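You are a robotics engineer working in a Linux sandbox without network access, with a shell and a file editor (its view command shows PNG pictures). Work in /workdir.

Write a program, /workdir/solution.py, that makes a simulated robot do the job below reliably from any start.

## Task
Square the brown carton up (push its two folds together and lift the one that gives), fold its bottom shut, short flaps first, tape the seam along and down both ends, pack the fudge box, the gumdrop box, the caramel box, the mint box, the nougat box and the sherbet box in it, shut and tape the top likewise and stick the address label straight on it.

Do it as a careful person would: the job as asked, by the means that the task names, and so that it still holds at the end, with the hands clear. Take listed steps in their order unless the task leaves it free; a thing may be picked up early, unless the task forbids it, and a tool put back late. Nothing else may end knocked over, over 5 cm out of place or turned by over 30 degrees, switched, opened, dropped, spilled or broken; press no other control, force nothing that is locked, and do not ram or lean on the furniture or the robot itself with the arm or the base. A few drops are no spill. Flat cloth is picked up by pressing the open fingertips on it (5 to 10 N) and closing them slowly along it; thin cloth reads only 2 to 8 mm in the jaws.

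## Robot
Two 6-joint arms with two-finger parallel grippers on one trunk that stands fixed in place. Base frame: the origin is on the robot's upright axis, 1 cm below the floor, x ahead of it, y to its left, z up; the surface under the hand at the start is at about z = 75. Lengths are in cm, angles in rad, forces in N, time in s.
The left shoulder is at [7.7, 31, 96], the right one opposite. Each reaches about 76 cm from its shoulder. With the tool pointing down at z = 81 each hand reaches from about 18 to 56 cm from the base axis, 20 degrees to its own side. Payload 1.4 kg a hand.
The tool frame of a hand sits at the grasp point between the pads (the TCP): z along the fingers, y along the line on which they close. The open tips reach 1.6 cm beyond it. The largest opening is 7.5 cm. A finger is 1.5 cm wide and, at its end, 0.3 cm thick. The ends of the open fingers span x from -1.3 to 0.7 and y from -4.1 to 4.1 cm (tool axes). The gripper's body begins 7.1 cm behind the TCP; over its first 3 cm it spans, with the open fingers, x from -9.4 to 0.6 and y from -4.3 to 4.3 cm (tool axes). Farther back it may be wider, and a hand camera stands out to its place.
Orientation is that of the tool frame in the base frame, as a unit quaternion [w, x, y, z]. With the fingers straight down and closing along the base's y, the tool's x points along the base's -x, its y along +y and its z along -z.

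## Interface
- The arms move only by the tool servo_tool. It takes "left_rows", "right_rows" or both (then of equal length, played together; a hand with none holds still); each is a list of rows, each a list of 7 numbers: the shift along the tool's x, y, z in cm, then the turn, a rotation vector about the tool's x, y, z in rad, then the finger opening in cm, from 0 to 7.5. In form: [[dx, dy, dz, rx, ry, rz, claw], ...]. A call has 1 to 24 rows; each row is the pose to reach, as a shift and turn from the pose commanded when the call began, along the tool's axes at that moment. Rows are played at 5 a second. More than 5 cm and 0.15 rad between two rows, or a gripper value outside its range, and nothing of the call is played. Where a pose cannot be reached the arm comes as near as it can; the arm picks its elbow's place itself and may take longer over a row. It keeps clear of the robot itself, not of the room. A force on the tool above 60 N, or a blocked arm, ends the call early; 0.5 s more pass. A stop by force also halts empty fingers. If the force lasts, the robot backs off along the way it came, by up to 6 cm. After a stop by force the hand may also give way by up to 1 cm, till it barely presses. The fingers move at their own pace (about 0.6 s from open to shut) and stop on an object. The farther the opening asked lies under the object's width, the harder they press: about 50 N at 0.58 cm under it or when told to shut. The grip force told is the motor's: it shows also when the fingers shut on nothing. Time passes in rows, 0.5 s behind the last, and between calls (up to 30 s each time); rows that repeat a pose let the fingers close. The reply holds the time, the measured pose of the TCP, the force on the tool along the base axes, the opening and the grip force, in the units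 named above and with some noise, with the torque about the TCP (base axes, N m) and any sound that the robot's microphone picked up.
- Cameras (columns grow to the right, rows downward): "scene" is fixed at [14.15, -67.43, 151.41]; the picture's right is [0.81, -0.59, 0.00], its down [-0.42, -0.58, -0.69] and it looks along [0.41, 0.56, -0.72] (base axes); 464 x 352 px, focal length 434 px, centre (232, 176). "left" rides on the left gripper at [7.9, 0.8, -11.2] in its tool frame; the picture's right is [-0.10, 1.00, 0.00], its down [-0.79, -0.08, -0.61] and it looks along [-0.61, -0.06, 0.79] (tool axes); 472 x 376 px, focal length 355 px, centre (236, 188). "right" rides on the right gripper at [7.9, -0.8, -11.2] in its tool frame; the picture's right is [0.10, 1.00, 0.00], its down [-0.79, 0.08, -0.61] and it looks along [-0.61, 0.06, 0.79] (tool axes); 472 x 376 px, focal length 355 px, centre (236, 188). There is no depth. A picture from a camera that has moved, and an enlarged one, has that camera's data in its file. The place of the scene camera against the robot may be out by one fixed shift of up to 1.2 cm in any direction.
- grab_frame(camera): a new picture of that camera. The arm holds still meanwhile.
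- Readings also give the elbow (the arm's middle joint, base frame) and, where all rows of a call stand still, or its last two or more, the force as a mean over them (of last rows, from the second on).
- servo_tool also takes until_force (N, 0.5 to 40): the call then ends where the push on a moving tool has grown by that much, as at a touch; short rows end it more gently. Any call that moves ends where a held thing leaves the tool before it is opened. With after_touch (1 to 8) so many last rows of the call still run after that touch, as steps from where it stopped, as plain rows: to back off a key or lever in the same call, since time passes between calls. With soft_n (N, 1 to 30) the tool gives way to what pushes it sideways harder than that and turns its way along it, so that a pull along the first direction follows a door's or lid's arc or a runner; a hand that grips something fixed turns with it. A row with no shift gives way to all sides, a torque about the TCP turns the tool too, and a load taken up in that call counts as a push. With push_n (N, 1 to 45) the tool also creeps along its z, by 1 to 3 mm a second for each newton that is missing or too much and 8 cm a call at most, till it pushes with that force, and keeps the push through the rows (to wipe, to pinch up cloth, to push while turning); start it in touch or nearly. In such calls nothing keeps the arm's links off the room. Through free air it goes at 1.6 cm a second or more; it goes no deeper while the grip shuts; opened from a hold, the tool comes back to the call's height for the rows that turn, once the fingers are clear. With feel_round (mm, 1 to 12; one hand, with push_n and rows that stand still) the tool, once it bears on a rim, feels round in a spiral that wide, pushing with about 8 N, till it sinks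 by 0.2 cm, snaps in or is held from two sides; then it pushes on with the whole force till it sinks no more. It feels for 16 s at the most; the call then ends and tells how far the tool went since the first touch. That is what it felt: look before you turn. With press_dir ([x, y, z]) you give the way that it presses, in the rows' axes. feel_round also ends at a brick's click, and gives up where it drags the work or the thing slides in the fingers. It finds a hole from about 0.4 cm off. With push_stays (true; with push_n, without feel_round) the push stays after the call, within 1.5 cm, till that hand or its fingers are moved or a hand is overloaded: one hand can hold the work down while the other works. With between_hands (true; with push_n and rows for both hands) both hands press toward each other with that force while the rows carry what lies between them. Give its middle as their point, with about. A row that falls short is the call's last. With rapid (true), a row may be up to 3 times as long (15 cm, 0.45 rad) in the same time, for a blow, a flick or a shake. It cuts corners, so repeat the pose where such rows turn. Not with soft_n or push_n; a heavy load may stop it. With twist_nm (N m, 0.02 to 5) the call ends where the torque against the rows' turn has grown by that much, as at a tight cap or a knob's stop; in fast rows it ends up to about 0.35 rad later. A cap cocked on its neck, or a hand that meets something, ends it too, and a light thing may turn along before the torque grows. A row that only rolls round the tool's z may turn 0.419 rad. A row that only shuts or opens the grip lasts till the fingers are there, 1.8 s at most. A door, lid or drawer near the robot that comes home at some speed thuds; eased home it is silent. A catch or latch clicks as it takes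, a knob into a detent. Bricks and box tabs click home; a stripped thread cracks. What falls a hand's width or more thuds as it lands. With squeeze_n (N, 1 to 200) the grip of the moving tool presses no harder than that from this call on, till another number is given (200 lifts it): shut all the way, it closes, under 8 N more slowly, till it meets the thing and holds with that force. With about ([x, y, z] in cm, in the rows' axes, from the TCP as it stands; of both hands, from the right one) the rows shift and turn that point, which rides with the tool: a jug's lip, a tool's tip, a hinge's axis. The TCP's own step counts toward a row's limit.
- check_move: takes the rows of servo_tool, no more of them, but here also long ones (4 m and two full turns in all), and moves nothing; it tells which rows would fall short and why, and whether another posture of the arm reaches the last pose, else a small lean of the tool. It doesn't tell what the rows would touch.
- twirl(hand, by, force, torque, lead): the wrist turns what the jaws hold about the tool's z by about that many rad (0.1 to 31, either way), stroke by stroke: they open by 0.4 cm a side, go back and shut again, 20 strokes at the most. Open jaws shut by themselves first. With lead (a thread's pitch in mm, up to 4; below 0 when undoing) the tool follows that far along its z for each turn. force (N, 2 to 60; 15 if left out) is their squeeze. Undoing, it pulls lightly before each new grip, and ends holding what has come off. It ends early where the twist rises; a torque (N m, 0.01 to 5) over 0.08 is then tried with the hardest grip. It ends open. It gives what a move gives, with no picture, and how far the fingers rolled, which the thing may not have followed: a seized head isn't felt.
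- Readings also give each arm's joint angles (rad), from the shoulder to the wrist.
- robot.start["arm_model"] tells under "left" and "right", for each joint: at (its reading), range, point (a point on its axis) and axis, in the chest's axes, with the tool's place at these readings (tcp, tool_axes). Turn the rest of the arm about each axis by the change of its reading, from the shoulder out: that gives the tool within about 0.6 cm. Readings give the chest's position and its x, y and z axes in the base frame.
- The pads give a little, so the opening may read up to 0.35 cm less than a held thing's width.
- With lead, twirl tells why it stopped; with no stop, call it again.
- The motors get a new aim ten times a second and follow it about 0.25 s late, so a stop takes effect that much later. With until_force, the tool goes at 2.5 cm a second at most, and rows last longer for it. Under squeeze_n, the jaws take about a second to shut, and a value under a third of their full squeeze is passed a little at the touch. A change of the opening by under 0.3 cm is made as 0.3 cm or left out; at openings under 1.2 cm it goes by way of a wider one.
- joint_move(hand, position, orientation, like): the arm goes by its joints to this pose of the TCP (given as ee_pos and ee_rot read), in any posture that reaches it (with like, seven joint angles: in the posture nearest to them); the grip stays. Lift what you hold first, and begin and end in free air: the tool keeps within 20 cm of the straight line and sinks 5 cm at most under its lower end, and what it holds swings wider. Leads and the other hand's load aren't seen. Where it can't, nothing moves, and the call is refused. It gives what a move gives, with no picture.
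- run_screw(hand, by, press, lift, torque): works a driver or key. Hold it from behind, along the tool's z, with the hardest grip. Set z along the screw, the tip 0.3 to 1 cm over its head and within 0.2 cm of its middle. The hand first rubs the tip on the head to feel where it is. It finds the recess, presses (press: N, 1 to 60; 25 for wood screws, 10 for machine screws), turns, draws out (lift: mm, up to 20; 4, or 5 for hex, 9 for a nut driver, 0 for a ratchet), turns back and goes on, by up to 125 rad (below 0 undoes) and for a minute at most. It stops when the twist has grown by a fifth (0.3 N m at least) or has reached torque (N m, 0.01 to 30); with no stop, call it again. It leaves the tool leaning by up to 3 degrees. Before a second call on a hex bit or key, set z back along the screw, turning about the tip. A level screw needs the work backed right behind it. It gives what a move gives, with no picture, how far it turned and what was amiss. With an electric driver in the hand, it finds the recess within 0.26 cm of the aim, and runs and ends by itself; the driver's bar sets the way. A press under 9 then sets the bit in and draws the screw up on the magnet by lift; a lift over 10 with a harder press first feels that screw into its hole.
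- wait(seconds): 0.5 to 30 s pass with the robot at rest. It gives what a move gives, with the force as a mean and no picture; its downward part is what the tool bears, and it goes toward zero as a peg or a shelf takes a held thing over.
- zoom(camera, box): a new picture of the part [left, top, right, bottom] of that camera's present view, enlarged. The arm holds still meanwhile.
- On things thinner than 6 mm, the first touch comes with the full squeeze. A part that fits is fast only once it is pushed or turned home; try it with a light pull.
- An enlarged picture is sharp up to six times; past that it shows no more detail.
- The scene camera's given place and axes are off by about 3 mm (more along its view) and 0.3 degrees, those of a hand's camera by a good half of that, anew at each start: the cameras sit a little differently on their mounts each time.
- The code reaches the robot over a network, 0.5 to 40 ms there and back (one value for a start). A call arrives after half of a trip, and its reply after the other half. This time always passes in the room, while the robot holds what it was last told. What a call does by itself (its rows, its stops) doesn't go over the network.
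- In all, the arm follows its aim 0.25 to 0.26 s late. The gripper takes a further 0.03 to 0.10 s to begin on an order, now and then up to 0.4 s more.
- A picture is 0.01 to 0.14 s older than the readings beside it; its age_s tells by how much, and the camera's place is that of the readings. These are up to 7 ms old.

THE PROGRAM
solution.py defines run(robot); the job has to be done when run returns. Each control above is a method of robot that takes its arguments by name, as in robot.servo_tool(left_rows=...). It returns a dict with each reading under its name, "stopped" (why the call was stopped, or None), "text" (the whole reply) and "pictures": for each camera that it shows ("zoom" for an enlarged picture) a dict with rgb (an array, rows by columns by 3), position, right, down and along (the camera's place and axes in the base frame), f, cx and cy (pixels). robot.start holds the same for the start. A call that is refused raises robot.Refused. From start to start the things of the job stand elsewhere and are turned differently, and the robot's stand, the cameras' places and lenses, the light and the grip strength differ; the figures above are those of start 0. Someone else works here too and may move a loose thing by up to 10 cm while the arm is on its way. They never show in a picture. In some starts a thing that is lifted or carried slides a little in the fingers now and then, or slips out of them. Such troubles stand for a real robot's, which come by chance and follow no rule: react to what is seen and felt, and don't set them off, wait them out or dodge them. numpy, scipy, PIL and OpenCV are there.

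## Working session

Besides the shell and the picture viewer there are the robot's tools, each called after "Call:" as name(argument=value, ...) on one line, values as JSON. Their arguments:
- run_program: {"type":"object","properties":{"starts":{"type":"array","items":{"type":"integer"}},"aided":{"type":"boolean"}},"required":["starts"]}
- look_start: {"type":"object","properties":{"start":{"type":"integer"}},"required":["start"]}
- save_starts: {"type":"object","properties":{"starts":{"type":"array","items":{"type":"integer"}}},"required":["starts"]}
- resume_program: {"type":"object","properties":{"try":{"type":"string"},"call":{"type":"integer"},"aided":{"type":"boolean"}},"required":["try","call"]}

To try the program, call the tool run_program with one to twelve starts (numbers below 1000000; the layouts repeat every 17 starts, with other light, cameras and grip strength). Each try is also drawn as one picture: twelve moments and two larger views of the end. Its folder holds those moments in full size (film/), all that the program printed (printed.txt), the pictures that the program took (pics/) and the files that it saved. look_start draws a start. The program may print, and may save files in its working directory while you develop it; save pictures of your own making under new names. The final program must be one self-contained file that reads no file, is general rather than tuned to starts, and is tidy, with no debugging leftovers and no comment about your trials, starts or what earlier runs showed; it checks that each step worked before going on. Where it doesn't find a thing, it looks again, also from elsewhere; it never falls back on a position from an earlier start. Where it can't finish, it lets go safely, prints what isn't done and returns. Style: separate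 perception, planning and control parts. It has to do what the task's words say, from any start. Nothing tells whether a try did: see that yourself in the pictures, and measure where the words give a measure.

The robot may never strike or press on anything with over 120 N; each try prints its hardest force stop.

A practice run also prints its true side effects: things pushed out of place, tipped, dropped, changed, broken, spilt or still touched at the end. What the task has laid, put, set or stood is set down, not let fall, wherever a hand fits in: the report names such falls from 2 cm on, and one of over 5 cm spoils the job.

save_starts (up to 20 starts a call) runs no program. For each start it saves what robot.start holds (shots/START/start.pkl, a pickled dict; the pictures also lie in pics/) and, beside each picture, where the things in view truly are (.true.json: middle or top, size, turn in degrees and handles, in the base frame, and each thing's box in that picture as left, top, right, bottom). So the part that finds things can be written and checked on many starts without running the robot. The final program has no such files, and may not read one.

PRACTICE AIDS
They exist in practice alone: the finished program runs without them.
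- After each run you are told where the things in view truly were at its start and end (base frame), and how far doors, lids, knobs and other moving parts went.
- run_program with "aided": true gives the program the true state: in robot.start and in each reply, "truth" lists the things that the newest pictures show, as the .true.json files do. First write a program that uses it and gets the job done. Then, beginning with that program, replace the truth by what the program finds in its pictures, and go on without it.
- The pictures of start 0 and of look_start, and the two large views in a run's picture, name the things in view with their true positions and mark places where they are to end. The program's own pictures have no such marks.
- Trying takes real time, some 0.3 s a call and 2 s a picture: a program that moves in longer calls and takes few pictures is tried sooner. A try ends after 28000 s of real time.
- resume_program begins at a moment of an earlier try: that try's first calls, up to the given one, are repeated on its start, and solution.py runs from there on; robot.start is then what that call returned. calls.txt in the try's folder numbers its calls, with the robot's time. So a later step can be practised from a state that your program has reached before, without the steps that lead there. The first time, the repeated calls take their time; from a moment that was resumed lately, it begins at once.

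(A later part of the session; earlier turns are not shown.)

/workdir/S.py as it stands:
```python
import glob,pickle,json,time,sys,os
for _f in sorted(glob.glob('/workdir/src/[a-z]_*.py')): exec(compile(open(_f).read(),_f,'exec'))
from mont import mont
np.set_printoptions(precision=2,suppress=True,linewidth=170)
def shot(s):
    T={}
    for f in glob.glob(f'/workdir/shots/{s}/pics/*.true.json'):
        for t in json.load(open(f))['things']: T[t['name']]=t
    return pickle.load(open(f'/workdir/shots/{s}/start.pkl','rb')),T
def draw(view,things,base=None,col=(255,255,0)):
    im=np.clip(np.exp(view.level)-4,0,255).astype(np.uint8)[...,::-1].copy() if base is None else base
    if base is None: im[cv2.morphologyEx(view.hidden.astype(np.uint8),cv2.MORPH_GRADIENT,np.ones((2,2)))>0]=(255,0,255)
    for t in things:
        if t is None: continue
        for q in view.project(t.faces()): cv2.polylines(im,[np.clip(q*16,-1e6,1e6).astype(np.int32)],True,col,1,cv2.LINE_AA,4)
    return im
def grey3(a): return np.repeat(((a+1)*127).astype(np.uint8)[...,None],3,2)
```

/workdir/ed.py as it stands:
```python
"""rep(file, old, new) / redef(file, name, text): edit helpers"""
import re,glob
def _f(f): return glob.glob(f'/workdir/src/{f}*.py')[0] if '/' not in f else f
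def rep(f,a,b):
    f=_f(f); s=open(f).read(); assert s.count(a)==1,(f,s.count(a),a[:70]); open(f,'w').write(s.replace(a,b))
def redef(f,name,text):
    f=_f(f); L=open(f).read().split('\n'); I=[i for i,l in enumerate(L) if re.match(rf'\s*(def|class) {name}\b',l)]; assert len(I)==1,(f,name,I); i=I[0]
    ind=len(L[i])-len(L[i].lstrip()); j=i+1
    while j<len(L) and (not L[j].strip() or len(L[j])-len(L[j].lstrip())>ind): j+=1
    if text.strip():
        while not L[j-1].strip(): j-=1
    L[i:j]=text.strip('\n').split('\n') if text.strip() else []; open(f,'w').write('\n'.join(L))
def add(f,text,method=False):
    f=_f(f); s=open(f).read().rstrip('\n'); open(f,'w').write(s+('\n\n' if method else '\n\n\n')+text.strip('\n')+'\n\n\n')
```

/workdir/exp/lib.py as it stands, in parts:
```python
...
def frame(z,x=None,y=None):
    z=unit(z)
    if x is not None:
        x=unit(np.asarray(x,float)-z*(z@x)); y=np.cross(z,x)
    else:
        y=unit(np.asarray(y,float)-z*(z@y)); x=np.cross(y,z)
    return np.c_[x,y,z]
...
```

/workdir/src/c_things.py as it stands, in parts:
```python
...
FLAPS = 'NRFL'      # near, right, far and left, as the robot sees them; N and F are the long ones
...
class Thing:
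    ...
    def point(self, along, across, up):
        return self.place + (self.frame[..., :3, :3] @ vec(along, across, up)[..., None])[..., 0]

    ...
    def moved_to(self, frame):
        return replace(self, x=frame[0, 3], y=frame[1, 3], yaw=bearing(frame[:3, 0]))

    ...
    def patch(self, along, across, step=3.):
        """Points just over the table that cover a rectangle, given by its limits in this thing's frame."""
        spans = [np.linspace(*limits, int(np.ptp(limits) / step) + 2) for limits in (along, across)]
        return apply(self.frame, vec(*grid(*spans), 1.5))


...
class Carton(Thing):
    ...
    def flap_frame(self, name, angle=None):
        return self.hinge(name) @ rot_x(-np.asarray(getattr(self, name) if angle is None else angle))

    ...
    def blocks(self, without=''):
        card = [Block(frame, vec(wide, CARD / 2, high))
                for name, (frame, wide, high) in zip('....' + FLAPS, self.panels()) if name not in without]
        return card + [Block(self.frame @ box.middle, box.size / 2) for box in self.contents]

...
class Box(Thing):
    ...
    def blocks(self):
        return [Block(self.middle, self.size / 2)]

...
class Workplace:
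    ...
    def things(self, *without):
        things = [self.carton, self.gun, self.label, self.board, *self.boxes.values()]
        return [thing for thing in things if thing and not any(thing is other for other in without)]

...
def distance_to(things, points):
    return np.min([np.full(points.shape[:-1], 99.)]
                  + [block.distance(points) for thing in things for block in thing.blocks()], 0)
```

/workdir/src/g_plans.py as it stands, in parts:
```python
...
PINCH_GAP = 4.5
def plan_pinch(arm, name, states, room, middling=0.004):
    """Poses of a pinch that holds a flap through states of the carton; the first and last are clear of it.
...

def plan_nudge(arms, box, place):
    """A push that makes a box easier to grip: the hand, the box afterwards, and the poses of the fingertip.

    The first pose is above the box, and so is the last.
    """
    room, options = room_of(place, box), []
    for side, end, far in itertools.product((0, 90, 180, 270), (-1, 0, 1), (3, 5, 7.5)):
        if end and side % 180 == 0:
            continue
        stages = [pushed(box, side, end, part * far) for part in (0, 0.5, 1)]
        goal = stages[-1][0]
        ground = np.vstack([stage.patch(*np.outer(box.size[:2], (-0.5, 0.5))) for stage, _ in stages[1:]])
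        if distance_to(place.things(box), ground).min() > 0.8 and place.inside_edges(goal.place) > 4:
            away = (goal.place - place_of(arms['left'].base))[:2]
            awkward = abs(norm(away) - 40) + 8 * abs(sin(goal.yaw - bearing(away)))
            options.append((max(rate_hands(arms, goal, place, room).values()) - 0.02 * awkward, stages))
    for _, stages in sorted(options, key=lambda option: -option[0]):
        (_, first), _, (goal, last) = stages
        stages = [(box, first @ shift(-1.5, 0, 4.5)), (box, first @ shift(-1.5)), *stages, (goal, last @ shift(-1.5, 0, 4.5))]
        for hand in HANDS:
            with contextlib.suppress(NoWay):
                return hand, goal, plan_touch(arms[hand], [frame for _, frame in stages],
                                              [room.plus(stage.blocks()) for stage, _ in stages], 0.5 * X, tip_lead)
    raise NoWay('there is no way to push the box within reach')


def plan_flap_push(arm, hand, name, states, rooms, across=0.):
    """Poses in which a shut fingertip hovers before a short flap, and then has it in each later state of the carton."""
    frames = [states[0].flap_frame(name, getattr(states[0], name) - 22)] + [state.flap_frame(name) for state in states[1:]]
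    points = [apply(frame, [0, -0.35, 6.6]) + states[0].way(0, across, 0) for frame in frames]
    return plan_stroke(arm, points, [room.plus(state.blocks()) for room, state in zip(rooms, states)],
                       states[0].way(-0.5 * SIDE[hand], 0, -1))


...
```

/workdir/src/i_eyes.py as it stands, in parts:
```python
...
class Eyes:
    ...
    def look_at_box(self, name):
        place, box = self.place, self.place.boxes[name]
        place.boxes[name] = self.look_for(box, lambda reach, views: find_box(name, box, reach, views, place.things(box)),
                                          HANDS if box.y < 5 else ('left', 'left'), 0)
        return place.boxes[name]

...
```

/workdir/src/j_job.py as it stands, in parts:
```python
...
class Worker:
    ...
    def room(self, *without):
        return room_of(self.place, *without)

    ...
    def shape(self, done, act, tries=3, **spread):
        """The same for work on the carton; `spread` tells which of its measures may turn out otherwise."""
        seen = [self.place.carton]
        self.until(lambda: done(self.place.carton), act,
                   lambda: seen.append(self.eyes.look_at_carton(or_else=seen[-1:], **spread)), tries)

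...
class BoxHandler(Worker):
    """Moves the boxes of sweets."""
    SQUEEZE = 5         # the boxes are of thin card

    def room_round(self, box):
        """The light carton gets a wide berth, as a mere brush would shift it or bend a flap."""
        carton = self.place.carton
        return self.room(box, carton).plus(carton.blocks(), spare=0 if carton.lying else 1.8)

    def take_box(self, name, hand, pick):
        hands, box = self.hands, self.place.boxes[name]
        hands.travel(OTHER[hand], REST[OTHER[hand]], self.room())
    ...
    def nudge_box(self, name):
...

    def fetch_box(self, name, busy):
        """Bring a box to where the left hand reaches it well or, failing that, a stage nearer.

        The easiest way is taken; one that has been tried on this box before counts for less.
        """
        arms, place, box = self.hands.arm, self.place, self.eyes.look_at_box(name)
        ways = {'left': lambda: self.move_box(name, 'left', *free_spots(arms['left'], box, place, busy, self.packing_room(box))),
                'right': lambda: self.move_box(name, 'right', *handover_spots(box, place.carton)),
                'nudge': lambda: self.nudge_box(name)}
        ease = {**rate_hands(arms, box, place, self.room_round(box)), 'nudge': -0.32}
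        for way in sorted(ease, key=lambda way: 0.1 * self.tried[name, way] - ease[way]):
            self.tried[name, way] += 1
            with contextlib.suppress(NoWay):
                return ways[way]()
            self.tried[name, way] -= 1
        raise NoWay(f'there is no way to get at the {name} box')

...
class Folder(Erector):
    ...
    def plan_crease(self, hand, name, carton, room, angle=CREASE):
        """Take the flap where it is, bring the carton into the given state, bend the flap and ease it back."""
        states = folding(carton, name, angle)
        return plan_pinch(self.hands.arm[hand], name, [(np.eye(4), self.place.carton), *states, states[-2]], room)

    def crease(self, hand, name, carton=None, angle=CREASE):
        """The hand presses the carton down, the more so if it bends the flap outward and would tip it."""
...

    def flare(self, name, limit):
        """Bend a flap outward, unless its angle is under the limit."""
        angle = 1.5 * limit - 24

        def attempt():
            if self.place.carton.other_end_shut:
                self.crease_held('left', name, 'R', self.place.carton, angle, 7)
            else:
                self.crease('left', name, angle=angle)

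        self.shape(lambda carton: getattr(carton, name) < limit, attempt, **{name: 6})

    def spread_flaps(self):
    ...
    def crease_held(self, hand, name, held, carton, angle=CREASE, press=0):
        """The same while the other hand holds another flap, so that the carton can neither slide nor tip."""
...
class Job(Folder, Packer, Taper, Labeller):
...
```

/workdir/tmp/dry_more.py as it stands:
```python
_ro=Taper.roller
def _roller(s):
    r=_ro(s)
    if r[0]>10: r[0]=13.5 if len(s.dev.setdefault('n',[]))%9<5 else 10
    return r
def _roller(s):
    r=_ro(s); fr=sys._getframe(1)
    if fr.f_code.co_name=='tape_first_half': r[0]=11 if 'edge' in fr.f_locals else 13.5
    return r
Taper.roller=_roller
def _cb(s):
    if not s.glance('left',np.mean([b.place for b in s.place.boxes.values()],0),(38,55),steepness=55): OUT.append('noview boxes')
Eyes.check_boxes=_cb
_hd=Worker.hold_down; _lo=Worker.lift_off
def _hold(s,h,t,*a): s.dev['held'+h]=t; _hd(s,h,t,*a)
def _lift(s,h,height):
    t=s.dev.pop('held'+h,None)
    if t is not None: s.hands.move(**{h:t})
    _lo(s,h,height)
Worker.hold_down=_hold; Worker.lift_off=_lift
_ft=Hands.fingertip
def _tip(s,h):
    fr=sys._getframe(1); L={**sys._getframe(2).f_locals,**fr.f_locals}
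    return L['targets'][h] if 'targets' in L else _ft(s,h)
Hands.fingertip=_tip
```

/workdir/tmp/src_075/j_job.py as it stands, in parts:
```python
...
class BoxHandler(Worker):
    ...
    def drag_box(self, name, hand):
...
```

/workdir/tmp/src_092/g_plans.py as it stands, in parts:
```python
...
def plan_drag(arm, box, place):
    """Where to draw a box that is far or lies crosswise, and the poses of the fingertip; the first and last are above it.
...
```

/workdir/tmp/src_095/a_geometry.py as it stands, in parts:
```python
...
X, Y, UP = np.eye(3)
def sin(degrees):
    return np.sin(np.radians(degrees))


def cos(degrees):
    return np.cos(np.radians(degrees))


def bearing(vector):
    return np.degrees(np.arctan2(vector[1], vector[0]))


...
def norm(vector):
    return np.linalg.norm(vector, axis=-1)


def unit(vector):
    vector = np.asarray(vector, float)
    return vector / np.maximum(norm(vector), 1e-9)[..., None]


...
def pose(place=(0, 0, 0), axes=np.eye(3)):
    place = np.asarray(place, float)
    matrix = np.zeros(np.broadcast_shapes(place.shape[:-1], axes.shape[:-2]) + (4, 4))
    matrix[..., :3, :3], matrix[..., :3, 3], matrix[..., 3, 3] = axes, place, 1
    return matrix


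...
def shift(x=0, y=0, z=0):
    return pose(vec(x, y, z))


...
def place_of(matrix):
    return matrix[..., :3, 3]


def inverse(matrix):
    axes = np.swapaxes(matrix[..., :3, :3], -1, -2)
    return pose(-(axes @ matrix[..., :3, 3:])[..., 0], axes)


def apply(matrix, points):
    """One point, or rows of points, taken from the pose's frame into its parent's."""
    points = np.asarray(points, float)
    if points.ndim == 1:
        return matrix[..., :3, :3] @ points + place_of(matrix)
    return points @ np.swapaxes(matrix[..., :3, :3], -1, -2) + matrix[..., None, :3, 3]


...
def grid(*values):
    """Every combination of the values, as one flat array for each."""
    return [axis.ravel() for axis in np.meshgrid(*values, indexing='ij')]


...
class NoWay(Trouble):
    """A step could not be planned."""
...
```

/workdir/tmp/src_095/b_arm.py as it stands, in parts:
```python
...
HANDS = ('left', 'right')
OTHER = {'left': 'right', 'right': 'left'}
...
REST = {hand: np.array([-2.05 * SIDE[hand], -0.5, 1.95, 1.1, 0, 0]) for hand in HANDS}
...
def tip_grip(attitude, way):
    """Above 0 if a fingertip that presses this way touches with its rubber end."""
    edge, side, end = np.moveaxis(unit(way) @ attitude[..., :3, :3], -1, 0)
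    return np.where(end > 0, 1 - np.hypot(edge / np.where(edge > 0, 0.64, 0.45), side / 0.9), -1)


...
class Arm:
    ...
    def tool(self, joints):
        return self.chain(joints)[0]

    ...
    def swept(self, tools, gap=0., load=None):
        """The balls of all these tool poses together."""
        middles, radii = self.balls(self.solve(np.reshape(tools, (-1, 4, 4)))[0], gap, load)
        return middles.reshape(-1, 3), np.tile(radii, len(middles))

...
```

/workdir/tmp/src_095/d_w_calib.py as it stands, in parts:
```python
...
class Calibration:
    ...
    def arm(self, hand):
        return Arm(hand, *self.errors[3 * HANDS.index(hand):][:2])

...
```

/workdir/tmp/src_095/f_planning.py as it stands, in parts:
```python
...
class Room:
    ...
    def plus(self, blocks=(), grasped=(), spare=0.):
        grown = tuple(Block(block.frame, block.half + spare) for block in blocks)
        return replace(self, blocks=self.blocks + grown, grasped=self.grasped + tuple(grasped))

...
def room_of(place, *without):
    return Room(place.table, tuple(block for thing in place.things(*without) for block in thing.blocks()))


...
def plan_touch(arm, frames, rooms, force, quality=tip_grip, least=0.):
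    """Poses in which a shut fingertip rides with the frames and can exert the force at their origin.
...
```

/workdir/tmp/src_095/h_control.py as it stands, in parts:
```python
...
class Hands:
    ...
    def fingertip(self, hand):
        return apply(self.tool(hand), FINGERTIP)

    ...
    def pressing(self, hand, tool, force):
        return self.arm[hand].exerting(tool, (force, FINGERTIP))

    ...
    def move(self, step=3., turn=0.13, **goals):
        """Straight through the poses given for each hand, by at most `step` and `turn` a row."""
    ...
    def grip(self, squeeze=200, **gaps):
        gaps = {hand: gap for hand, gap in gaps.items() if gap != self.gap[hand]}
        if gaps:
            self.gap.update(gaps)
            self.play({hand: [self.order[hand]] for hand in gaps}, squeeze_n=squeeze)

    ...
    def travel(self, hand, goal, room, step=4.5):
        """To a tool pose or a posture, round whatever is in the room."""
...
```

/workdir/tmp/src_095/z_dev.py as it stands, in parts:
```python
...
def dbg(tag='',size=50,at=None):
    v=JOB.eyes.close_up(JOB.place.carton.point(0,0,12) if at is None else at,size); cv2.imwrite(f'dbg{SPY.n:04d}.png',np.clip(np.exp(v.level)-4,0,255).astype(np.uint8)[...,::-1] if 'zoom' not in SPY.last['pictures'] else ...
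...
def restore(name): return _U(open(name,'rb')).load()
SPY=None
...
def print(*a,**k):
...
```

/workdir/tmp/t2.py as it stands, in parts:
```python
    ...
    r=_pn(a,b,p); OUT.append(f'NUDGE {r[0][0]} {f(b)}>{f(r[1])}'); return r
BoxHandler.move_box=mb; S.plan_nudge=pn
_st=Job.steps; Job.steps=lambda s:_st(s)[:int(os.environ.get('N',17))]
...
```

```bash
cd /workdir && export PYTHONPATH=$PYTHONPATH:. OMP_NUM_THREADS=1 OPENBLAS_NUM_THREADS=1; cat > tmp/a1.py <<'EOF'
import sys,glob; sys.argv=sys.argv[:1]
from dry import *
for f in sorted(glob.glob('runs/09[0-5]*/mark9.pkl')+glob.glob('runs/08[5-9]*/mark9.pkl')):
    J=restore(f)[0]; c=J.place.carton; out=[]
    for name,now,angle in (('N',6,-19.5),('F',6,-19.5),('L',0,-34.5)):
        J.place.carton=k=replace(c,**{name:now}); room=J.room(k)
        try: t=J.plan_crease('left',name,k,room,angle)
        except NoWay: out.append(name+':nocrease'); continue
        r2=replace(room,balls=J.hands.arm['left'].swept(t,PINCH_GAP)); s=name+':'
        for held in 'RNF':
            if held!=name:
                try: plan_pinch(J.hands.arm['right'],held,[(np.eye(4),k)],r2); s+=held
                except NoWay: pass
        out.append(s+'(%.0f)'%apply(inverse(k.flap_frame(name)),place_of(t[1]))[0])
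    print(f[5:17],'(%.0f %.0f %.0f)'%(c.x,c.y,c.yaw),[round(getattr(c,n)) for n in 'NRFL'],*out)
EOF
python tmp/a1.py
```

```text
094_start11/ (43 7 -27) [0, 0, 0, 0] N:(0) F:RN(-0) L:RN(0)
094_start13/ (44 8 -25) [1, 0, 0, 0] N:(0) F:RN(0) L:RN(0)
094_start15/ (42 5 -31) [6, 0, -1, 0] N:(0) F:RN(0) L:R(0)
094_start6/m (43 8 -25) [1, 0, -1, 0] N:(0) F:RN(-0) L:RN(3)
094_start7/m (45 7 -27) [-2, 0, -3, 0] N:(0) F:RN(0) L:RN(6)
094_start8/m (44 5 -27) [0, 0, -4, 0] N:R(0) F:RN(0) L:RN(5)
095_start12/ (43 4 -28) [0, 0, -3, 0] N:(0) F:RN(0) L:RN(2)
```

```bash
cd /workdir && export PYTHONPATH=$PYTHONPATH:. OMP_NUM_THREADS=1 OPENBLAS_NUM_THREADS=1; cat > tmp/a1.py <<'EOF'
import sys,glob; sys.argv=sys.argv[:1]
from dry import *
for f in sorted(glob.glob('runs/09[0-5]*/mark9.pkl')+glob.glob('runs/094*/mark4.pkl')):
    J=restore(f)[0]; c=J.place.carton; out=[]
    for hand,name,now,angle in (('right','N',6,-19.5),('left','N',6,-19.5),('left','F',6,-19.5)):
        J.place.carton=k=replace(c,**{name:now}); room=J.room(k)
        try: t=J.plan_crease(hand,name,k,room,angle)
        except NoWay: out.append(name+':nocrease'); continue
        r2=replace(room,balls=J.hands.arm[hand].swept(t,PINCH_GAP)); s=hand[0]+name+':'
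        for held in 'RNFL':
            if held!=name:
                try: plan_pinch(J.hands.arm[OTHER[hand]],held,[(np.eye(4),k)],r2); s+=held
                except NoWay: pass
        out.append(s+'(%.0f)'%apply(inverse(k.flap_frame(name)),place_of(t[1]))[0])
    print(f[5:23],'(%.0f %.0f %.0f)'%(c.x,c.y,c.yaw),[round(getattr(c,n)) for n in 'NRFL'],*out)
EOF
python tmp/a1.py
```

```text
094_start11/mark4. (40 -7 -42) [-1, 0, -4, 0] rN:FL(10) lN:R(-2) lF:RNL(2)
094_start11/mark9. (43 7 -27) [0, 0, 0, 0] rN:FL(-2) lN:(0) lF:RNL(-0)
094_start12/mark4. (41 -7 -40) [0, 0, -2, 0] rN:F(10) lN:R(-2) lF:RNL(2)
094_start13/mark4. (40 -6 -40) [0, 0, 0, 0] rN:F(10) lN:R(-2) lF:RNL(2)
094_start13/mark9. (44 8 -25) [1, 0, 0, 0] rN:F(-2) lN:(0) lF:RNL(0)
094_start15/mark4. (40 -7 -42) [0, 0, -4, 0] rN:FL(10) lN:R(-2) lF:RNL(2)
094_start15/mark9. (42 5 -31) [6, 0, -1, 0] rN:FL(5) lN:(0) lF:RNL(0)
094_start16/mark4. (41 -7 -38) [0, 0, -1, 0] rN:F(7) lN:R(-2) lF:RNL(2)
094_start6/mark4.p (41 -7 -40) [2, 0, -5, 0] rN:F(7) lN:R(-2) lF:RNL(2)
094_start6/mark9.p (43 8 -25) [1, 0, -1, 0] rN:F(-2) lN:(0) lF:RNL(-0)
094_start7/mark4.p (40 -6 -41) [0, 0, -5, 0] rN:F(9) lN:R(-2) lF:RNL(2)
094_start7/mark9.p (45 7 -27) [-2, 0, -3, 0] rN:F(-2) lN:(0) lF:RNL(0)
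094_start8/mark4.p (41 -7 -40) [3, 0, -7, 0] rN:F(10) lN:R(-2) lF:RNL(2)
094_start8/mark9.p (44 5 -27) [0, 0, -4, 0] rN:F(-2) lN:R(0) lF:RNL(0)
094_start9/mark4.p (44 -12 -44) [-1, 0, -3, 0] rN:F(9) lN:R(-2) lF:RNL(2)
095_start12/mark9. (43 4 -28) [0, 0, -3, 0] rN:FL(-2) lN:(0) lF:RNL(0)
```

```bash
cd /workdir && cat > tmp/e1.py <<'EOF'
from ed import *
redef('j_', 'flare', '''
    def flare(self, name, limit):
        """Bend a flap outward, unless its angle is under the limit. If it can, the other hand holds the opposite flap."""
        hand, opposite, angle = 'right' if name == 'N' else 'left', FLAPS[FLAPS.index(name) - 2], 1.5 * limit - 24

        def attempt():
            with contextlib.suppress(NoWay):
                return self.crease_held(hand, name, opposite, self.place.carton, angle, 7)
            return self.crease(hand, name, angle=angle)

        self.shape(lambda carton: getattr(carton, name) < limit, attempt, **{name: 6})
''')
rep('g_', '''def plan_flap_push(''', '''def plan_drag(arms, box, place):
    """A fingertip on a box's top draws it toward the left arm: the hand, the box afterwards, and the fingertip's poses.

    The first pose is above the box, and so is the last.
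    """
    room, shoulder, limits = room_of(place, box), place_of(arms['left'].base), np.outer(box.size[:2], (-0.5, 0.5))
    heading, far = grid(bearing(shoulder - box.place) + np.arange(-80, 81, 10), np.arange(3, 28, 3))
    stages = [replace(box, x=box.x + part * far * cos(heading), y=box.y + part * far * sin(heading)) for part in np.linspace(0, 1, 9)]
    first, *spaces = (distance_to(place.things(box), stage.patch(*limits)).min(1) for stage in stages)
    gain = awkwardness(box, shoulder) - awkwardness(stages[-1], shoulder)
    usable = np.flatnonzero((np.min(spaces, 0) > np.minimum(first, 1.2)) & (gain > 2))
    for index in usable[np.argsort(-(gain + 2 * np.minimum(spaces[-1], 3))[usable])]:
        way = [box.moved_to(stage.frame[index]) for stage in stages[::2]]
        tops = [pose(stage.point(0, 0, box.size[2])) for stage in way]
        frames, rooms = [shift(z=4) @ tops[0], *tops, shift(z=4) @ tops[-1]], [room.plus(stage.blocks()) for stage in (box, *way, way[-1])]
        for hand in HANDS:
            with contextlib.suppress(NoWay):
                return hand, way[-1], plan_touch(arms[hand], frames, rooms, -UP)
    raise NoWay('there is no way to draw the box nearer')


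def plan_flap_push(''')
rep('g_', '''def plan_nudge(''', '''def awkwardness(box, shoulder):
    """A box is easiest to grip at mid reach, and if it points at the shoulder."""
    away = [box.x - shoulder[0], box.y - shoulder[1]]
    return np.abs(np.hypot(*away) - 40) + 8 * np.abs(sin(box.yaw - bearing(away)))


def plan_nudge(''')
rep('g_', '''            away = (goal.place - place_of(arms['left'].base))[:2]
            awkward = abs(norm(away) - 40) + 8 * abs(sin(goal.yaw - bearing(away)))
''', '''            awkward = awkwardness(goal, place_of(arms['left'].base))
''')
rep('j_', '''    def fetch_box(''', '''    def drag_box(self, name):
        hands, box = self.hands, self.place.boxes[name]
        hand, goal, (hover, *tools, clear) = plan_drag(hands.arm, box, self.place)
        hands.travel(OTHER[hand], REST[OTHER[hand]], self.room())
        hands.grip(**{hand: 0})
        hands.travel(hand, hover, self.room())
        tools = pose(place_of(hover - hands.tool(hand))) @ np.array(tools)
        hands.move(**{hand: [tools[0], hands.pressing(hand, tools[0], -self.BEAR * UP)]}, step=0.8)
        self.place.boxes[name] = goal
        hands.move(**{hand: hands.pressing(hand, tools[1:], self.BEAR * (0.4 * unit(goal.place - box.place) - UP))}, step=0.8)
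        hands.move(**{hand: [tools[-1], clear]}, step=1.2)

    def fetch_box(''')
rep('j_', '''    SQUEEZE = 5         # the boxes are of thin card
''', '''    SQUEEZE, BEAR = 5, 3.5      # how hard the fingers grip a box and press on its top: it is of thin card
''')
rep('j_', '''                'nudge': lambda: self.nudge_box(name)}
''', '''                'drag': lambda: self.drag_box(name),
                'nudge': lambda: self.nudge_box(name)}
''')
rep('j_', "'nudge': -0.32}", "'drag': 0, 'nudge': -0.32}")
EOF
export PYTHONPATH=$PYTHONPATH:. OMP_NUM_THREADS=1 OPENBLAS_NUM_THREADS=1; python tmp/e1.py && ./build && cat >> tmp/t2.py <<'EOF'
EOF
python - <<'EOF'
s=open('/workdir/tmp/t2.py').read()
s=s.replace("BoxHandler.move_box=mb;","""_pd=S.plan_drag
def pd(a,b,p):
    try: r=_pd(a,b,p)
    except NoWay: OUT.append(f'nodrag {f(b)}'); raise
    t=r[2][1]; OUT.append(f'DRAG {r[0][0]} {f(b)}>{f(r[1])} q{tip_grip(t,-UP):.2f} {np.round(-t[2,:3],2)}'); return r
S.plan_drag=pd
BoxHandler.move_box=mb;""")
open('/workdir/tmp/t2.py','w').write(s)
EOF
time N=3 python tmp/t2.py 2>&1 | cut -c1-420
```

```text
0 (45,-16,-48) 5s real; fl1; ml2; cl3; DRAG r (74,-3,-73)>(50,9,-73) q0.09 [-0.01  0.82  0.57]; nl5
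1 (45,-12,-44) 6s real; ml1; cl2; DRAG l (66,-2,-98)>(65,13,-98) q0.20 [0.06 0.71 0.7 ]; DRAG l (65,13,-98)>(42,16,-98) q0.35 [0.05 0.58 0.81]; nl5; DRAG l (75,10,20)>(49,18,20) q0.10 [ 0.06 -0.81  0.58]; sl7
2 (41,-5,-40) 6s real; fl1; nl (26,40,13) 0.04; gl3; ml4; cl5
3 (42,-6,-40) 3s real; gl1; fl2
4 (42,-6,-40) 6s real; fl1; gl2; sl3; nl4; DRAG l (63,-11,1)>(56,15,1) q0.10 [0.27 0.72 0.64]; cl6
5 (42,-6,-42) 6s real; fl1; ml2; nl3; sl (65,27,80) 0.01
6 (42,-6,-39) 5s real; gl1; fl2; cl3; nl4; DRAG l (63,20,-86)>(43,16,-86) q0.52 [0.03 0.43 0.9 ]; ml6
7 (42,-6,-40) 4s real; nodrag (23,5,-70); fl (23,5,-70) -0.05; cl3; nl4; ml5
8 (42,-6,-40) 6s real; gl1; fl2; sl3; cl4; ml (59,-0,8) 0.07; DRAG l (61,-10,84)>(42,9,84) q0.12 [ 0.3  -0.66  0.68]; nl7
9 (46,-12,-44) 7s real; gl1; fl2; cl3; nl4; DRAG l (72,12,33)>(46,19,33) q0.19 [ 0.21 -0.67  0.71]; ml6
10 (43,-12,-44) 6s real; gl1; fl2; ml3; DRAG l (63,18,76)>(55,9,76) q0.57 [ 0.05 -0.38  0.92]; cl5; DRAG r (71,-17,-12)>(73,4,-12) q0.06 [ 0.04 -0.85  0.53]; nl (73,4,-12) -0.04
11 (41,-6,-42) 6s real; fl1; gl2; nl3; ml4; sl5; cl (52,-19,-5) 0.00
12 (42,-6,-41) 6s real; nl1; fl2; gl3; sl4; ml5; cl6
13 (42,-6,-40) 5s real; gl1; cl2; nl (66,13,47) 0.01; sl (59,-7,101) 0.03
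14 (44,-11,-42) 4s real; ml1; DRAG l (69,15,-93)>(62,29,-93) q0.23 [0.23 0.61 0.76]; nl (62,29,-93) -0.07; DRAG l (73,3,-85)>(63,21,-85) q0.08 [-0.06  0.82  0.56]; sl (63,21,-85) -0.03
15 (41,-6,-42) 3s real; ml1; DRAG l (62,-7,9)>(51,17,9) q0.26 [0.1  0.65 0.76]; sl3
16 (43,-6,-38) 5s real; fl1; ml2; cl3; DRAG l (65,-6,-108)>(59,11,-108) q0.14 [-0.02 -0.77  0.63]; DRAG l (59,11,-108)>(57,13,-108) q0.52 [0.03 0.43 0.9 ]; sl (57,13,-108) 0.00
real	0m46.249s
user	1m24.080s
sys	0m2.433s
```

```bash
cd /workdir && echo '{"until":2}' > dev.json && ./build
```

```text
(no output)
```

Call:
run_program(starts=[0,1,14,10], aided=true)

```text
start 0: the program ran to its end; ended at 507 s after 292 calls; force stops 0; side effects: none; picture: runs/096_start0/film.png
truly, at the start (base frame, cm): brown carton middle [47.1, -13.5, 75.1], turned -98.0 degrees; fudge box middle [38.7, 12.8, 76.7], turned -3.0 degrees; brown carton inside top [42.6, -12.9, 83.8], turned -98.0 degrees; gumdrop box middle [43.8, 29.8, 76.4], turned -14.0 degrees; caramel box middle [67.9, 15.6, 76.6], turned -75.0 degrees; mint box middle [53.1, 19.8, 76.1], turned 42.0 degrees; nougat box middle [74.0, -3.4, 76.4], turned -162.0 degrees; sherbet box middle [66.1, 30.1, 76.5], turned 49.0 degrees; address label middle [63.0, -40.9, 82.5], turned -94.0 degrees; brown carton left bottom flap middle [38.6, -8.8, 75.8], turned to 0.0 degrees (shut 90.0, open 0.0); brown carton front bottom flap middle [37.8, -12.2, 75.1], turned to 0.0 degrees (shut 90.0, open 0.0); brown carton left wall middle [47.5, -10.0, 75.8], turned to 2.0 degrees (shut 90.0, open 0.0); brown carton back bottom flap middle [35.5, -29.1, 76.1], turned to 0.0 degrees (shut 90.0, open 0.0); brown carton right bottom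 flap middle [35.4, -32.6, 75.4], turned to -0.0 degrees (shut 90.0, open 0.0); brown carton back wall middle [44.8, -30.3, 76.1], turned to 178.0 degrees (shut 90.0, open 0.0); brown carton left top flap middle [56.4, -11.2, 75.8], turned to 0.0 degrees (shut 90.0, open 0.0)
truly, at the end (base frame, cm): fudge box middle [46.3, 47.0, 76.7], turned 114.0 degrees; brown carton inside top [42.6, -12.9, 83.8], turned -98.0 degrees; gumdrop box middle [43.8, 29.8, 76.4], turned -14.0 degrees; caramel box middle [38.0, 42.9, 76.6], turned -73.0 degrees; mint box middle [52.6, 39.6, 76.1], turned 103.0 degrees; nougat box middle [53.8, 29.6, 76.4], turned -76.0 degrees; sherbet box middle [66.1, 30.1, 76.5], turned 49.0 degrees; address label middle [63.0, -40.9, 82.5], turned -94.0 degrees
truly, parts that move: brown carton left bottom flap turns from 90 (shut) to 0 (open) degrees: 0 at the start, 0 to 0 on the way, 0 at the end; brown carton front bottom flap turns from 90 (shut) to 0 (open) degrees: 0 at the start, 0 to 0 on the way, 0 at the end; brown carton left wall turns from 90 (shut) to 0 (open) degrees: 2 at the start, 2 to 2 on the way, 2 at the end; brown carton back bottom flap turns from 90 (shut) to 0 (open) degrees: 0 at the start, 0 to 0 on the way, 0 at the end; brown carton right bottom flap turns from 90 (shut) to 0 (open) degrees: -0 at the start, -0 to -0 on the way, -0 at the end; brown carton back wall turns from 90 (shut) to 0 (open) degrees: 178 at the start, 178 to 178 on the way, 178 at the end; brown carton left top flap turns from 90 (shut) to 0 (open) degrees: 0 at the start, 0 to 0 on the way, 0 at the end; brown carton front top flap turns from 90 (shut) to 0 (open) degrees: 0 at the start, 0 to 0 on the way, 0 at the end

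start 1: the program ran to its end; ended at 358 s after 219 calls; force stops 0; side effects: parcel mints broken; parcel caramels was dropped, not set down; caramel box was let fall 7 cm into its place; picture: runs/096_start1/film.png
truly, at the start (base frame, cm): brown carton middle [46.5, -4.1, 74.3], turned -95.0 degrees; fudge box middle [42.2, 34.6, 75.9], turned 44.0 degrees; brown carton inside top [42.1, -3.7, 83.0], turned -95.0 degrees; gumdrop box middle [64.3, 24.8, 75.6], turned 28.0 degrees; caramel box middle [53.7, 21.0, 75.8], turned -161.0 degrees; mint box middle [40.2, 19.8, 75.3], turned 95.0 degrees; nougat box middle [65.6, -2.1, 75.6], turned 171.0 degrees; sherbet box middle [74.4, 9.6, 75.7], turned -69.0 degrees; address label middle [61.4, -41.0, 81.7], turned -95.0 degrees; brown carton left bottom flap middle [37.8, 0.2, 75.0], turned to 0.0 degrees (shut 90.0, open 0.0); brown carton front bottom flap middle [37.2, -3.3, 74.3], turned to 0.0 degrees (shut 90.0, open 0.0); brown carton left wall middle [46.8, -0.6, 75.0], turned to 2.0 degrees (shut 90.0, open 0.0); red tape gun middle [44.2, -52.7, 77.0], turned 5.0 degrees; brown carton left top flap middle [55.8, -1.4, 75.0], turned to 0.0 degrees (shut 90.0, open 0.0); brown carton right bottom flap middle [35.8, -23.7, 74.6], turned to -0.0 degrees (shut 90.0, open 0.0); brown carton back bottom flap middle [35.7, -20.2, 75.3], turned to 0.0 degrees (shut 90.0, open 0.0)
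truly, at the end (base frame, cm): brown carton middle [46.5, -4.1, 74.3], turned -95.0 degrees; fudge box middle [42.2, 34.6, 75.9], turned 44.0 degrees; brown carton inside top [42.1, -3.7, 83.0], turned -95.0 degrees; gumdrop box middle [64.3, 24.8, 75.6], turned 28.0 degrees; caramel box middle [52.4, 29.3, 75.8], turned -125.0 degrees; mint box middle [47.2, 46.8, 75.3], turned 112.0 degrees; nougat box middle [35.8, 45.0, 75.6], turned -64.0 degrees; sherbet box middle [52.9, 39.1, 75.7], turned -79.0 degrees; address label middle [61.4, -41.0, 81.7], turned -95.0 degrees; brown carton left bottom flap middle [37.8, 0.2, 75.0], turned to 0.0 degrees (shut 90.0, open 0.0); brown carton left wall middle [46.8, -0.6, 75.0], turned to 2.0 degrees (shut 90.0, open 0.0); brown carton front bottom flap middle [37.2, -3.3, 74.3], turned to 0.0 degrees (shut 90.0, open 0.0); brown carton left top flap middle [55.8, -1.4, 75.0], turned to 0.0 degrees (shut 90.0, open 0.0); brown carton front top flap middle [55.8, -4.9, 74.3], turned to 0.0 degrees (shut 90.0, open 0.0)
truly, parts that move: brown carton left bottom flap turns from 90 (shut) to 0 (open) degrees: 0 at the start, 0 to 0 on the way, 0 at the end; brown carton front bottom flap turns from 90 (shut) to 0 (open) degrees: 0 at the start, 0 to 0 on the way, 0 at the end; brown carton left wall turns from 90 (shut) to 0 (open) degrees: 2 at the start, 2 to 2 on the way, 2 at the end; brown carton left top flap turns from 90 (shut) to 0 (open) degrees: 0 at the start, 0 to 0 on the way, 0 at the end; brown carton right bottom flap turns from 90 (shut) to 0 (open) degrees: -0 at the start, -0 to -0 on the way, -0 at the end; brown carton back bottom flap turns from 90 (shut) to 0 (open) degrees: 0 at the start, 0 to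 0 on the way, 0 at the end; brown carton right wall turns from 90 (shut) to 0 (open) degrees: 2 at the start, 2 to 2 on the way, 2 at the end; brown carton back wall turns from 90 (shut) to 0 (open) degrees: 178 at the start, 178 to 178 on the way, 178 at the end
120 Trying again: a move was cut short (stopped in row 10 (left hand): the held thing left the tool; the commanded pose is now the measured one)

start 14: the program ran to its end; ended at 326 s after 186 calls; force stops 0; side effects: none; picture: runs/096_start14/film.png
truly, at the start (base frame, cm): fudge box middle [53.2, 22.4, 76.0], turned -127.0 degrees; brown carton inside top [44.4, -3.1, 83.3], turned -87.0 degrees; gumdrop box middle [42.6, 36.7, 75.8], turned -137.0 degrees; caramel box middle [61.4, 36.7, 76.0], turned -79.0 degrees; mint box middle [39.3, 25.2, 75.5], turned -94.0 degrees; nougat box middle [67.9, 14.8, 75.8], turned -3.0 degrees; sherbet box middle [72.3, 2.1, 75.9], turned -174.0 degrees; address label middle [68.4, -37.6, 82.0], turned -87.0 degrees; brown carton front bottom flap middle [39.4, -3.3, 74.6], turned to 0.0 degrees (shut 90.0, open 0.0); brown carton left bottom flap middle [39.7, 0.2, 75.3], turned to 0.0 degrees (shut 90.0, open 0.0); brown carton back bottom flap middle [40.2, -20.3, 75.6], turned to 0.0 degrees (shut 90.0, open 0.0); brown carton right bottom flap middle [40.8, -23.8, 74.9], turned to -0.0 degrees (shut 90.0, open 0.0); brown carton left wall middle [48.7, 0.6, 75.3], turned to 2.0 degrees (shut 90.0, open 0.0); brown carton back wall middle [49.6, -19.9, 75.6], turned to 178.0 degrees (shut 90.0, open 0.0); brown carton right wall middle [49.7, -23.4, 74.9], turned to 2.0 degrees (shut 90.0, open 0.0); brown carton left top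 flap middle [57.6, 1.0, 75.3], turned to 0.0 degrees (shut 90.0, open 0.0)
truly, at the end (base frame, cm): brown carton middle [46.5, -3.1, 74.6], turned -78.0 degrees; fudge box middle [35.9, 47.8, 76.0], turned -58.0 degrees; brown carton inside top [42.1, -4.0, 83.3], turned -78.0 degrees; gumdrop box middle [42.6, 36.7, 75.8], turned -137.0 degrees; caramel box middle [61.4, 36.7, 76.0], turned -79.0 degrees; mint box middle [46.5, 49.4, 75.5], turned -64.0 degrees; nougat box middle [50.6, 41.8, 75.8], turned 106.0 degrees; sherbet box middle [54.2, 22.1, 75.9], turned -153.0 degrees; address label middle [68.4, -37.6, 82.0], turned -87.0 degrees; brown carton left top flap middle [54.6, 2.2, 75.3], turned to 0.0 degrees (shut 90.0, open 0.0); brown carton left wall middle [45.8, 0.3, 75.3], turned to 2.0 degrees (shut 90.0, open 0.0); brown carton front top flap middle [55.7, -1.2, 74.6], turned to 0.0 degrees (shut 90.0, open 0.0); brown carton left bottom flap middle [37.0, -1.6, 75.3], turned to 0.0 degrees (shut 90.0, open 0.0)
truly, parts that move: brown carton front bottom flap turns from 90 (shut) to 0 (open) degrees: 0 at the start, 0 to 0 on the way, 0 at the end; brown carton left bottom flap turns from 90 (shut) to 0 (open) degrees: 0 at the start, 0 to 0 on the way, 0 at the end; brown carton back bottom flap turns from 90 (shut) to 0 (open) degrees: 0 at the start, 0 to 0 on the way, 0 at the end; brown carton right bottom flap turns from 90 (shut) to 0 (open) degrees: -0 at the start, -0 to -0 on the way, -0 at the end; brown carton left wall turns from 90 (shut) to 0 (open) degrees: 2 at the start, 2 to 2 on the way, 2 at the end; brown carton back wall turns from 90 (shut) to 0 (open) degrees: 178 at the start, 178 to 178 on the way, 178 at the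 end; brown carton right wall turns from 90 (shut) to 0 (open) degrees: 2 at the start, 2 to 2 on the way, 2 at the end; brown carton left top flap turns from 90 (shut) to 0 (open) degrees: 0 at the start, 0 to 0 on the way, 0 at the end

start 10: the program ran to its end; ended at 357 s after 218 calls; force stops 0; side effects: none; picture: runs/096_start10/film.png
truly, at the start (base frame, cm): brown carton middle [49.7, -12.1, 75.1], turned -115.0 degrees; fudge box middle [37.3, 8.0, 76.7], turned 7.0 degrees; brown carton inside top [45.6, -10.2, 83.8], turned -115.0 degrees; gumdrop box middle [36.5, 21.6, 76.4], turned 91.0 degrees; caramel box middle [63.6, 17.1, 76.6], turned -15.0 degrees; mint box middle [58.9, 7.8, 76.1], turned 107.0 degrees; nougat box middle [70.7, -17.5, 76.4], turned -102.0 degrees; sherbet box middle [52.7, 21.5, 76.5], turned -107.0 degrees; address label middle [70.2, -50.8, 82.5], turned -69.0 degrees; brown carton back bottom flap middle [33.9, -23.5, 76.1], turned to 0.0 degrees (shut 90.0, open 0.0); brown carton right bottom flap middle [32.8, -26.9, 75.4], turned to -0.0 degrees (shut 90.0, open 0.0); brown carton front bottom flap middle [41.2, -8.1, 75.1], turned to 0.0 degrees (shut 90.0, open 0.0); brown carton back wall middle [42.4, -27.5, 76.1], turned to 178.0 degrees (shut 90.0, open 0.0); brown carton left bottom flap middle [43.0, -5.1, 75.8], turned to 0.0 degrees (shut 90.0, open 0.0); brown carton right wall middle [40.9, -30.7, 75.4], turned to 2.0 degrees (shut 90.0, open 0.0); brown carton left wall middle [51.1, -9.0, 75.8], turned to 2.0 degrees (shut 90.0, open 0.0)
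truly, at the end (base frame, cm): fudge box middle [39.9, 39.3, 76.7], turned 105.0 degrees; brown carton inside top [45.6, -10.2, 83.8], turned -115.0 degrees; gumdrop box middle [51.6, 37.5, 76.4], turned 99.0 degrees; caramel box middle [62.1, 32.9, 76.6], turned 95.0 degrees; mint box middle [42.2, 28.6, 76.1], turned 88.0 degrees; nougat box middle [63.8, 21.1, 76.4], turned -97.0 degrees; sherbet box middle [52.7, 21.5, 76.5], turned -107.0 degrees; address label middle [70.2, -50.8, 82.5], turned -69.0 degrees; brown carton left bottom flap middle [43.0, -5.1, 75.8], turned to 0.0 degrees (shut 90.0, open 0.0)
truly, parts that move: brown carton back bottom flap turns from 90 (shut) to 0 (open) degrees: 0 at the start, 0 to 0 on the way, 0 at the end; brown carton right bottom flap turns from 90 (shut) to 0 (open) degrees: -0 at the start, -0 to -0 on the way, -0 at the end; brown carton front bottom flap turns from 90 (shut) to 0 (open) degrees: 0 at the start, 0 to 0 on the way, 0 at the end; brown carton back wall turns from 90 (shut) to 0 (open) degrees: 178 at the start, 178 to 178 on the way, 178 at the end; brown carton left bottom flap turns from 90 (shut) to 0 (open) degrees: 0 at the start, 0 to 0 on the way, 0 at the end; brown carton right wall turns from 90 (shut) to 0 (open) degrees: 2 at the start, 2 to 2 on the way, 2 at the end; brown carton left wall turns from 90 (shut) to 0 (open) degrees: 2 at the start, 2 to 2 on the way, 2 at the end; brown carton left top flap turns from 90 (shut) to 0 (open) degrees: 0 at the start, 0 to 0 on the way, 0 at the end
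```

```bash
cd /workdir && for s in 0 1 14 10; do echo == $s; sed -n '/^#1 /,$p' runs/096_start$s/log.txt | grep -v "lower:\|let_go\|draw_back\|sync" | grep -v "take_box:\|move_box:\|drag_box:10" | sed 's/(array.*//' | cut -c1-120 | head -40; done
```

```text
== 0
#1 lay the tape g @82 2s
   87 fudge (39.1,13.6,-93) [7.8 5.1 3.3] 
   97 gripped [(5.23, 5.9), (5.98, 0.1)]
   111 mint (53.5,20.8,-48) [7.  4.5 2.2] 
   118 gripped [(4.53, 6.5), (5.98, 0.2)]
   132 caramel (68.4,16.5,16) [7.7 5.1 3.3] 
   139 gripped [(5.04, 8.4), (5.98, 0.0)]
   154 nougat (74.7,-2.5,-74) [8.2 4.5 2.9] 
   160 . drag_box:7 | r tip -22.4 25.8 3.0 lag 1.5 -2.0 -4.7 F -0 1 4 g0.0
   162 . drag_box:9 | r tip -29.7 -1.1 0.4 lag 0.2 -0.7 -0.8 F -1 2 -1 g0.0
   177 nougat (73.1,-1.8,-70) [7.9 4.4 2.8] 
   182 . drag_box:7 | l tip -22.4 24.2 3.1 lag -1.1 -2.2 -5.3 F -0 -1 4 g0.0
   184 . drag_box:9 | l tip -31.7 -3.2 0.2 lag -0.3 -0.7 -1.1 F 2 2 -1 g0.0
   203 nougat (71.8,-1.4,-72) [8.  4.4 2.8] 
   209 nougat (72.0,-1.2,-71) [8.2 4.5 2.9] 
   214 . drag_box:7 | l tip -23.1 22.8 2.8 lag -0.9 -2.2 -4.8 F -1 -2 5 g0.0
   216 . drag_box:9 | l tip -32.3 -4.7 0.2 lag -0.3 -0.6 -1.0 F -0 2 -1 g0.0
   235 nougat (70.6,-0.5,-69) [7.8 4.4 2.7] 
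   241 nougat (70.5,-0.8,-72) [8.  4.5 2.8] 
   246 . drag_box:7 | l tip -23.3 21.2 2.9 lag -0.8 -2.2 -4.4 F -1 -1 4 g0.0
   248 . drag_box:9 | l tip -32.6 -6.4 0.3 lag -0.3 -0.6 -0.7 F -0 3 -2 g0.0
   267 nougat (68.9,0.6,-67) [7.8 4.3 2.7] 
   273 nougat (69.0,0.4,-68) [8.  4.4 2.8] 
   283 gripped [(4.45, 5.4), (0.0, 38.3)]
#2 make room for  @292 23s
== 1
#1 lay the tape g @82 3s
   87 mint (40.6,20.0,6) [7.1 4.6 2.2] 
   96 gripped [(4.29, 10.9), (5.97, 0.0)]
   [97] heard: crack
   110 caramel (54.0,21.2,108) [7.6 5.1 3.3] 
   117 gripped [(5.17, 2.7), (5.97, 0.1)]
   [119] stopped in row 10 (left hand): the held thing left the tool; the commanded pose is now the measured one
Trying again: a move was cut short (stopped in row 10 (left hand): the held thing left the tool; the commanded pose is n
   134 caramel (52.7,29.5,144) [7.8 5.2 3.4] 
   137 nougat (65.9,-2.1,-99) [8.1 4.5 2.8] 
   142 . drag_box:7 | l tip -11.8 18.9 2.8 lag -1.1 -2.0 -3.5 F -3 -8 7 g0.0
   143 . drag_box:9 | l tip -27.1 17.4 3.0 lag -1.2 -2.3 -3.4 F 1 4 2 g0.0
   152 nougat (66.3,12.9,-97) [8.2 4.6 2.9] 
   154 . drag_box:7 | l tip -27.0 17.9 2.8 lag -0.4 -1.9 -2.7 F -1 -4 4 g0.0
   156 . drag_box:9 | l tip -31.6 -6.0 2.7 lag -0.7 -2.4 -1.9 F 2 2 2 g0.0
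   165 nougat (42.9,19.3,-98) [8.1 4.5 2.8] 
   173 gripped [(4.37, 8.1), (7.49, 0.1)]
   188 sherbet (75.2,9.8,21) [7.6 5.  3.1] 
   191 . drag_box:7 | l tip -24.6 27.1 3.3 lag -0.7 -2.5 -4.7 F 1 0 4 g0.0
   193 . drag_box:9 | l tip -30.1 0.2 3.0 lag -0.8 -2.6 -3.2 F 0 3 2 g0.0
   202 sherbet (48.7,16.9,21) [7.4 4.9 3.1] 
   210 gripped [(4.9, 5.1), (7.49, 0.0)]
#2 make room for  @219 13s
== 14
#1 lay the tape g @83 2s
   88 mint (40.1,25.9,-5) [6.5 4.2 2. ] 
   97 gripped [(4.18, 6.5), (5.97, 0.1)]
   111 fudge (53.9,23.0,-37) [7.4 4.8 3.1] 
   118 gripped [(4.81, 7.1), (5.97, 0.0)]
   132 nougat (68.8,15.2,-94) [7.4 4.1 2.6] 
   136 . drag_box:7 | l tip -25.2 20.0 2.8 lag -0.9 -2.4 -3.5 F -1 -0 6 g0.0
   138 . drag_box:9 | l tip -28.5 -7.0 2.3 lag -1.1 -2.7 -2.1 F 0 2 2 g0.0
   147 nougat (41.9,17.4,-90) [7.3 4.1 2.6] 
   155 gripped [(4.06, 7.1), (5.97, 0.1)]
   170 sherbet (73.2,2.4,-85) [6.8 4.5 2.8] 
   175 . drag_box:7 | l tip -12.6 23.5 2.0 lag -0.8 -1.8 -3.4 F -0 2 4 g0.0
   177 . drag_box:9 | l tip -37.5 11.6 1.2 lag -0.4 -1.2 -1.5 F -0 2 1 g0.0
   186 sherbet (55.0,22.7,-63) [6.8 4.5 2.8] 
#2 make room for  @186 10s
== 10
#1 lay the tape g @80 3s
   85 gumdrop (36.3,21.7,2) [8.3 5.3 3. ] 
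   94 gripped [(5.21, 5.1), (5.99, 0.1)]
   108 fudge (37.1,8.2,98) [8.3 5.4 3.5] 
   115 gripped [(5.38, 6.7), (5.99, 0.1)]
   129 mint (58.8,8.2,16) [7.4 4.7 2.3] 
   136 gripped [(4.65, 6.8), (5.99, 0.1)]
   150 caramel (63.6,17.5,75) [7.8 5.2 3.4] 
   154 . drag_box:7 | l tip -40.9 -0.0 3.2 lag 0.2 -1.1 -1.5 F 1 -1 3 g0.0
   155 . drag_box:9 | l tip -29.6 -3.6 3.3 lag 0.9 -1.2 -1.5 F -0 4 1 g0.0
   164 caramel (55.7,8.8,75) [7.7 5.1 3.3] 
   172 gripped [(5.35, 5.9), (5.99, 0.1)]
   186 nougat (71.0,-17.2,-12) [8.3 4.6 2.9] 
   191 . drag_box:7 | r tip -13.0 21.6 3.0 lag 1.1 -1.7 -3.9 F 2 -3 7 g0.0
   193 . drag_box:9 | r tip -32.9 15.1 3.2 lag 0.7 -2.5 -4.5 F 6 -2 5 g0.0
   200 nougat (73.7,3.2,-15) [8.4 4.7 2.9] 
   209 gripped [(4.87, 6.1), (0.0, 40.1)]
#2 make room for  @218 12s
```

```bash
cd /workdir && cat > tmp/x.py <<'EOF'
def _exp(s):
    hands=s.hands; name='nougat'
    for bear,side in ((3.5,0.4),(6,0.4)):
        box=s.eyes.look_at_box(name)
        hand, goal, (hover, *tools, clear) = plan_drag(hands.arm, box, s.place)
        hands.travel(OTHER[hand], REST[OTHER[hand]], s.room()); hands.grip(**{hand: 0}); hands.travel(hand, hover, s.room())
        t = pose(place_of(hover - hands.tool(hand))) @ tools[0]; d=unit(goal.place-box.place)
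        hands.move(**{hand: [t, hands.pressing(hand, t, -bear * UP)]}, step=0.8)
        for k in (0,1,2,3,4,5):
            hands.move(**{hand: hands.pressing(hand, pose(k*d)@t, bear*(side*d*k/5-UP))}, step=0.8)
            dbg('',16,box.place); b=SPY.fresh.get('nougat box'); T=hands.tool(hand)
            builtins.print(bear,k,hand,'tip',(hands.fingertip(hand)-box.place).round(1),'att',(-T[2,:3]).round(2),b and ((apply(JOB.dev['G'],b['centre'])-box.place).round(1),b['tilt'],b['yaw']))
        hands.move(**{hand: [pose(5*d)@t,pose(5*d+4*UP)@t]})
Job.gather_boxes=_exp
EOF
./build tmp/x.py
```

```text
(no output)
```

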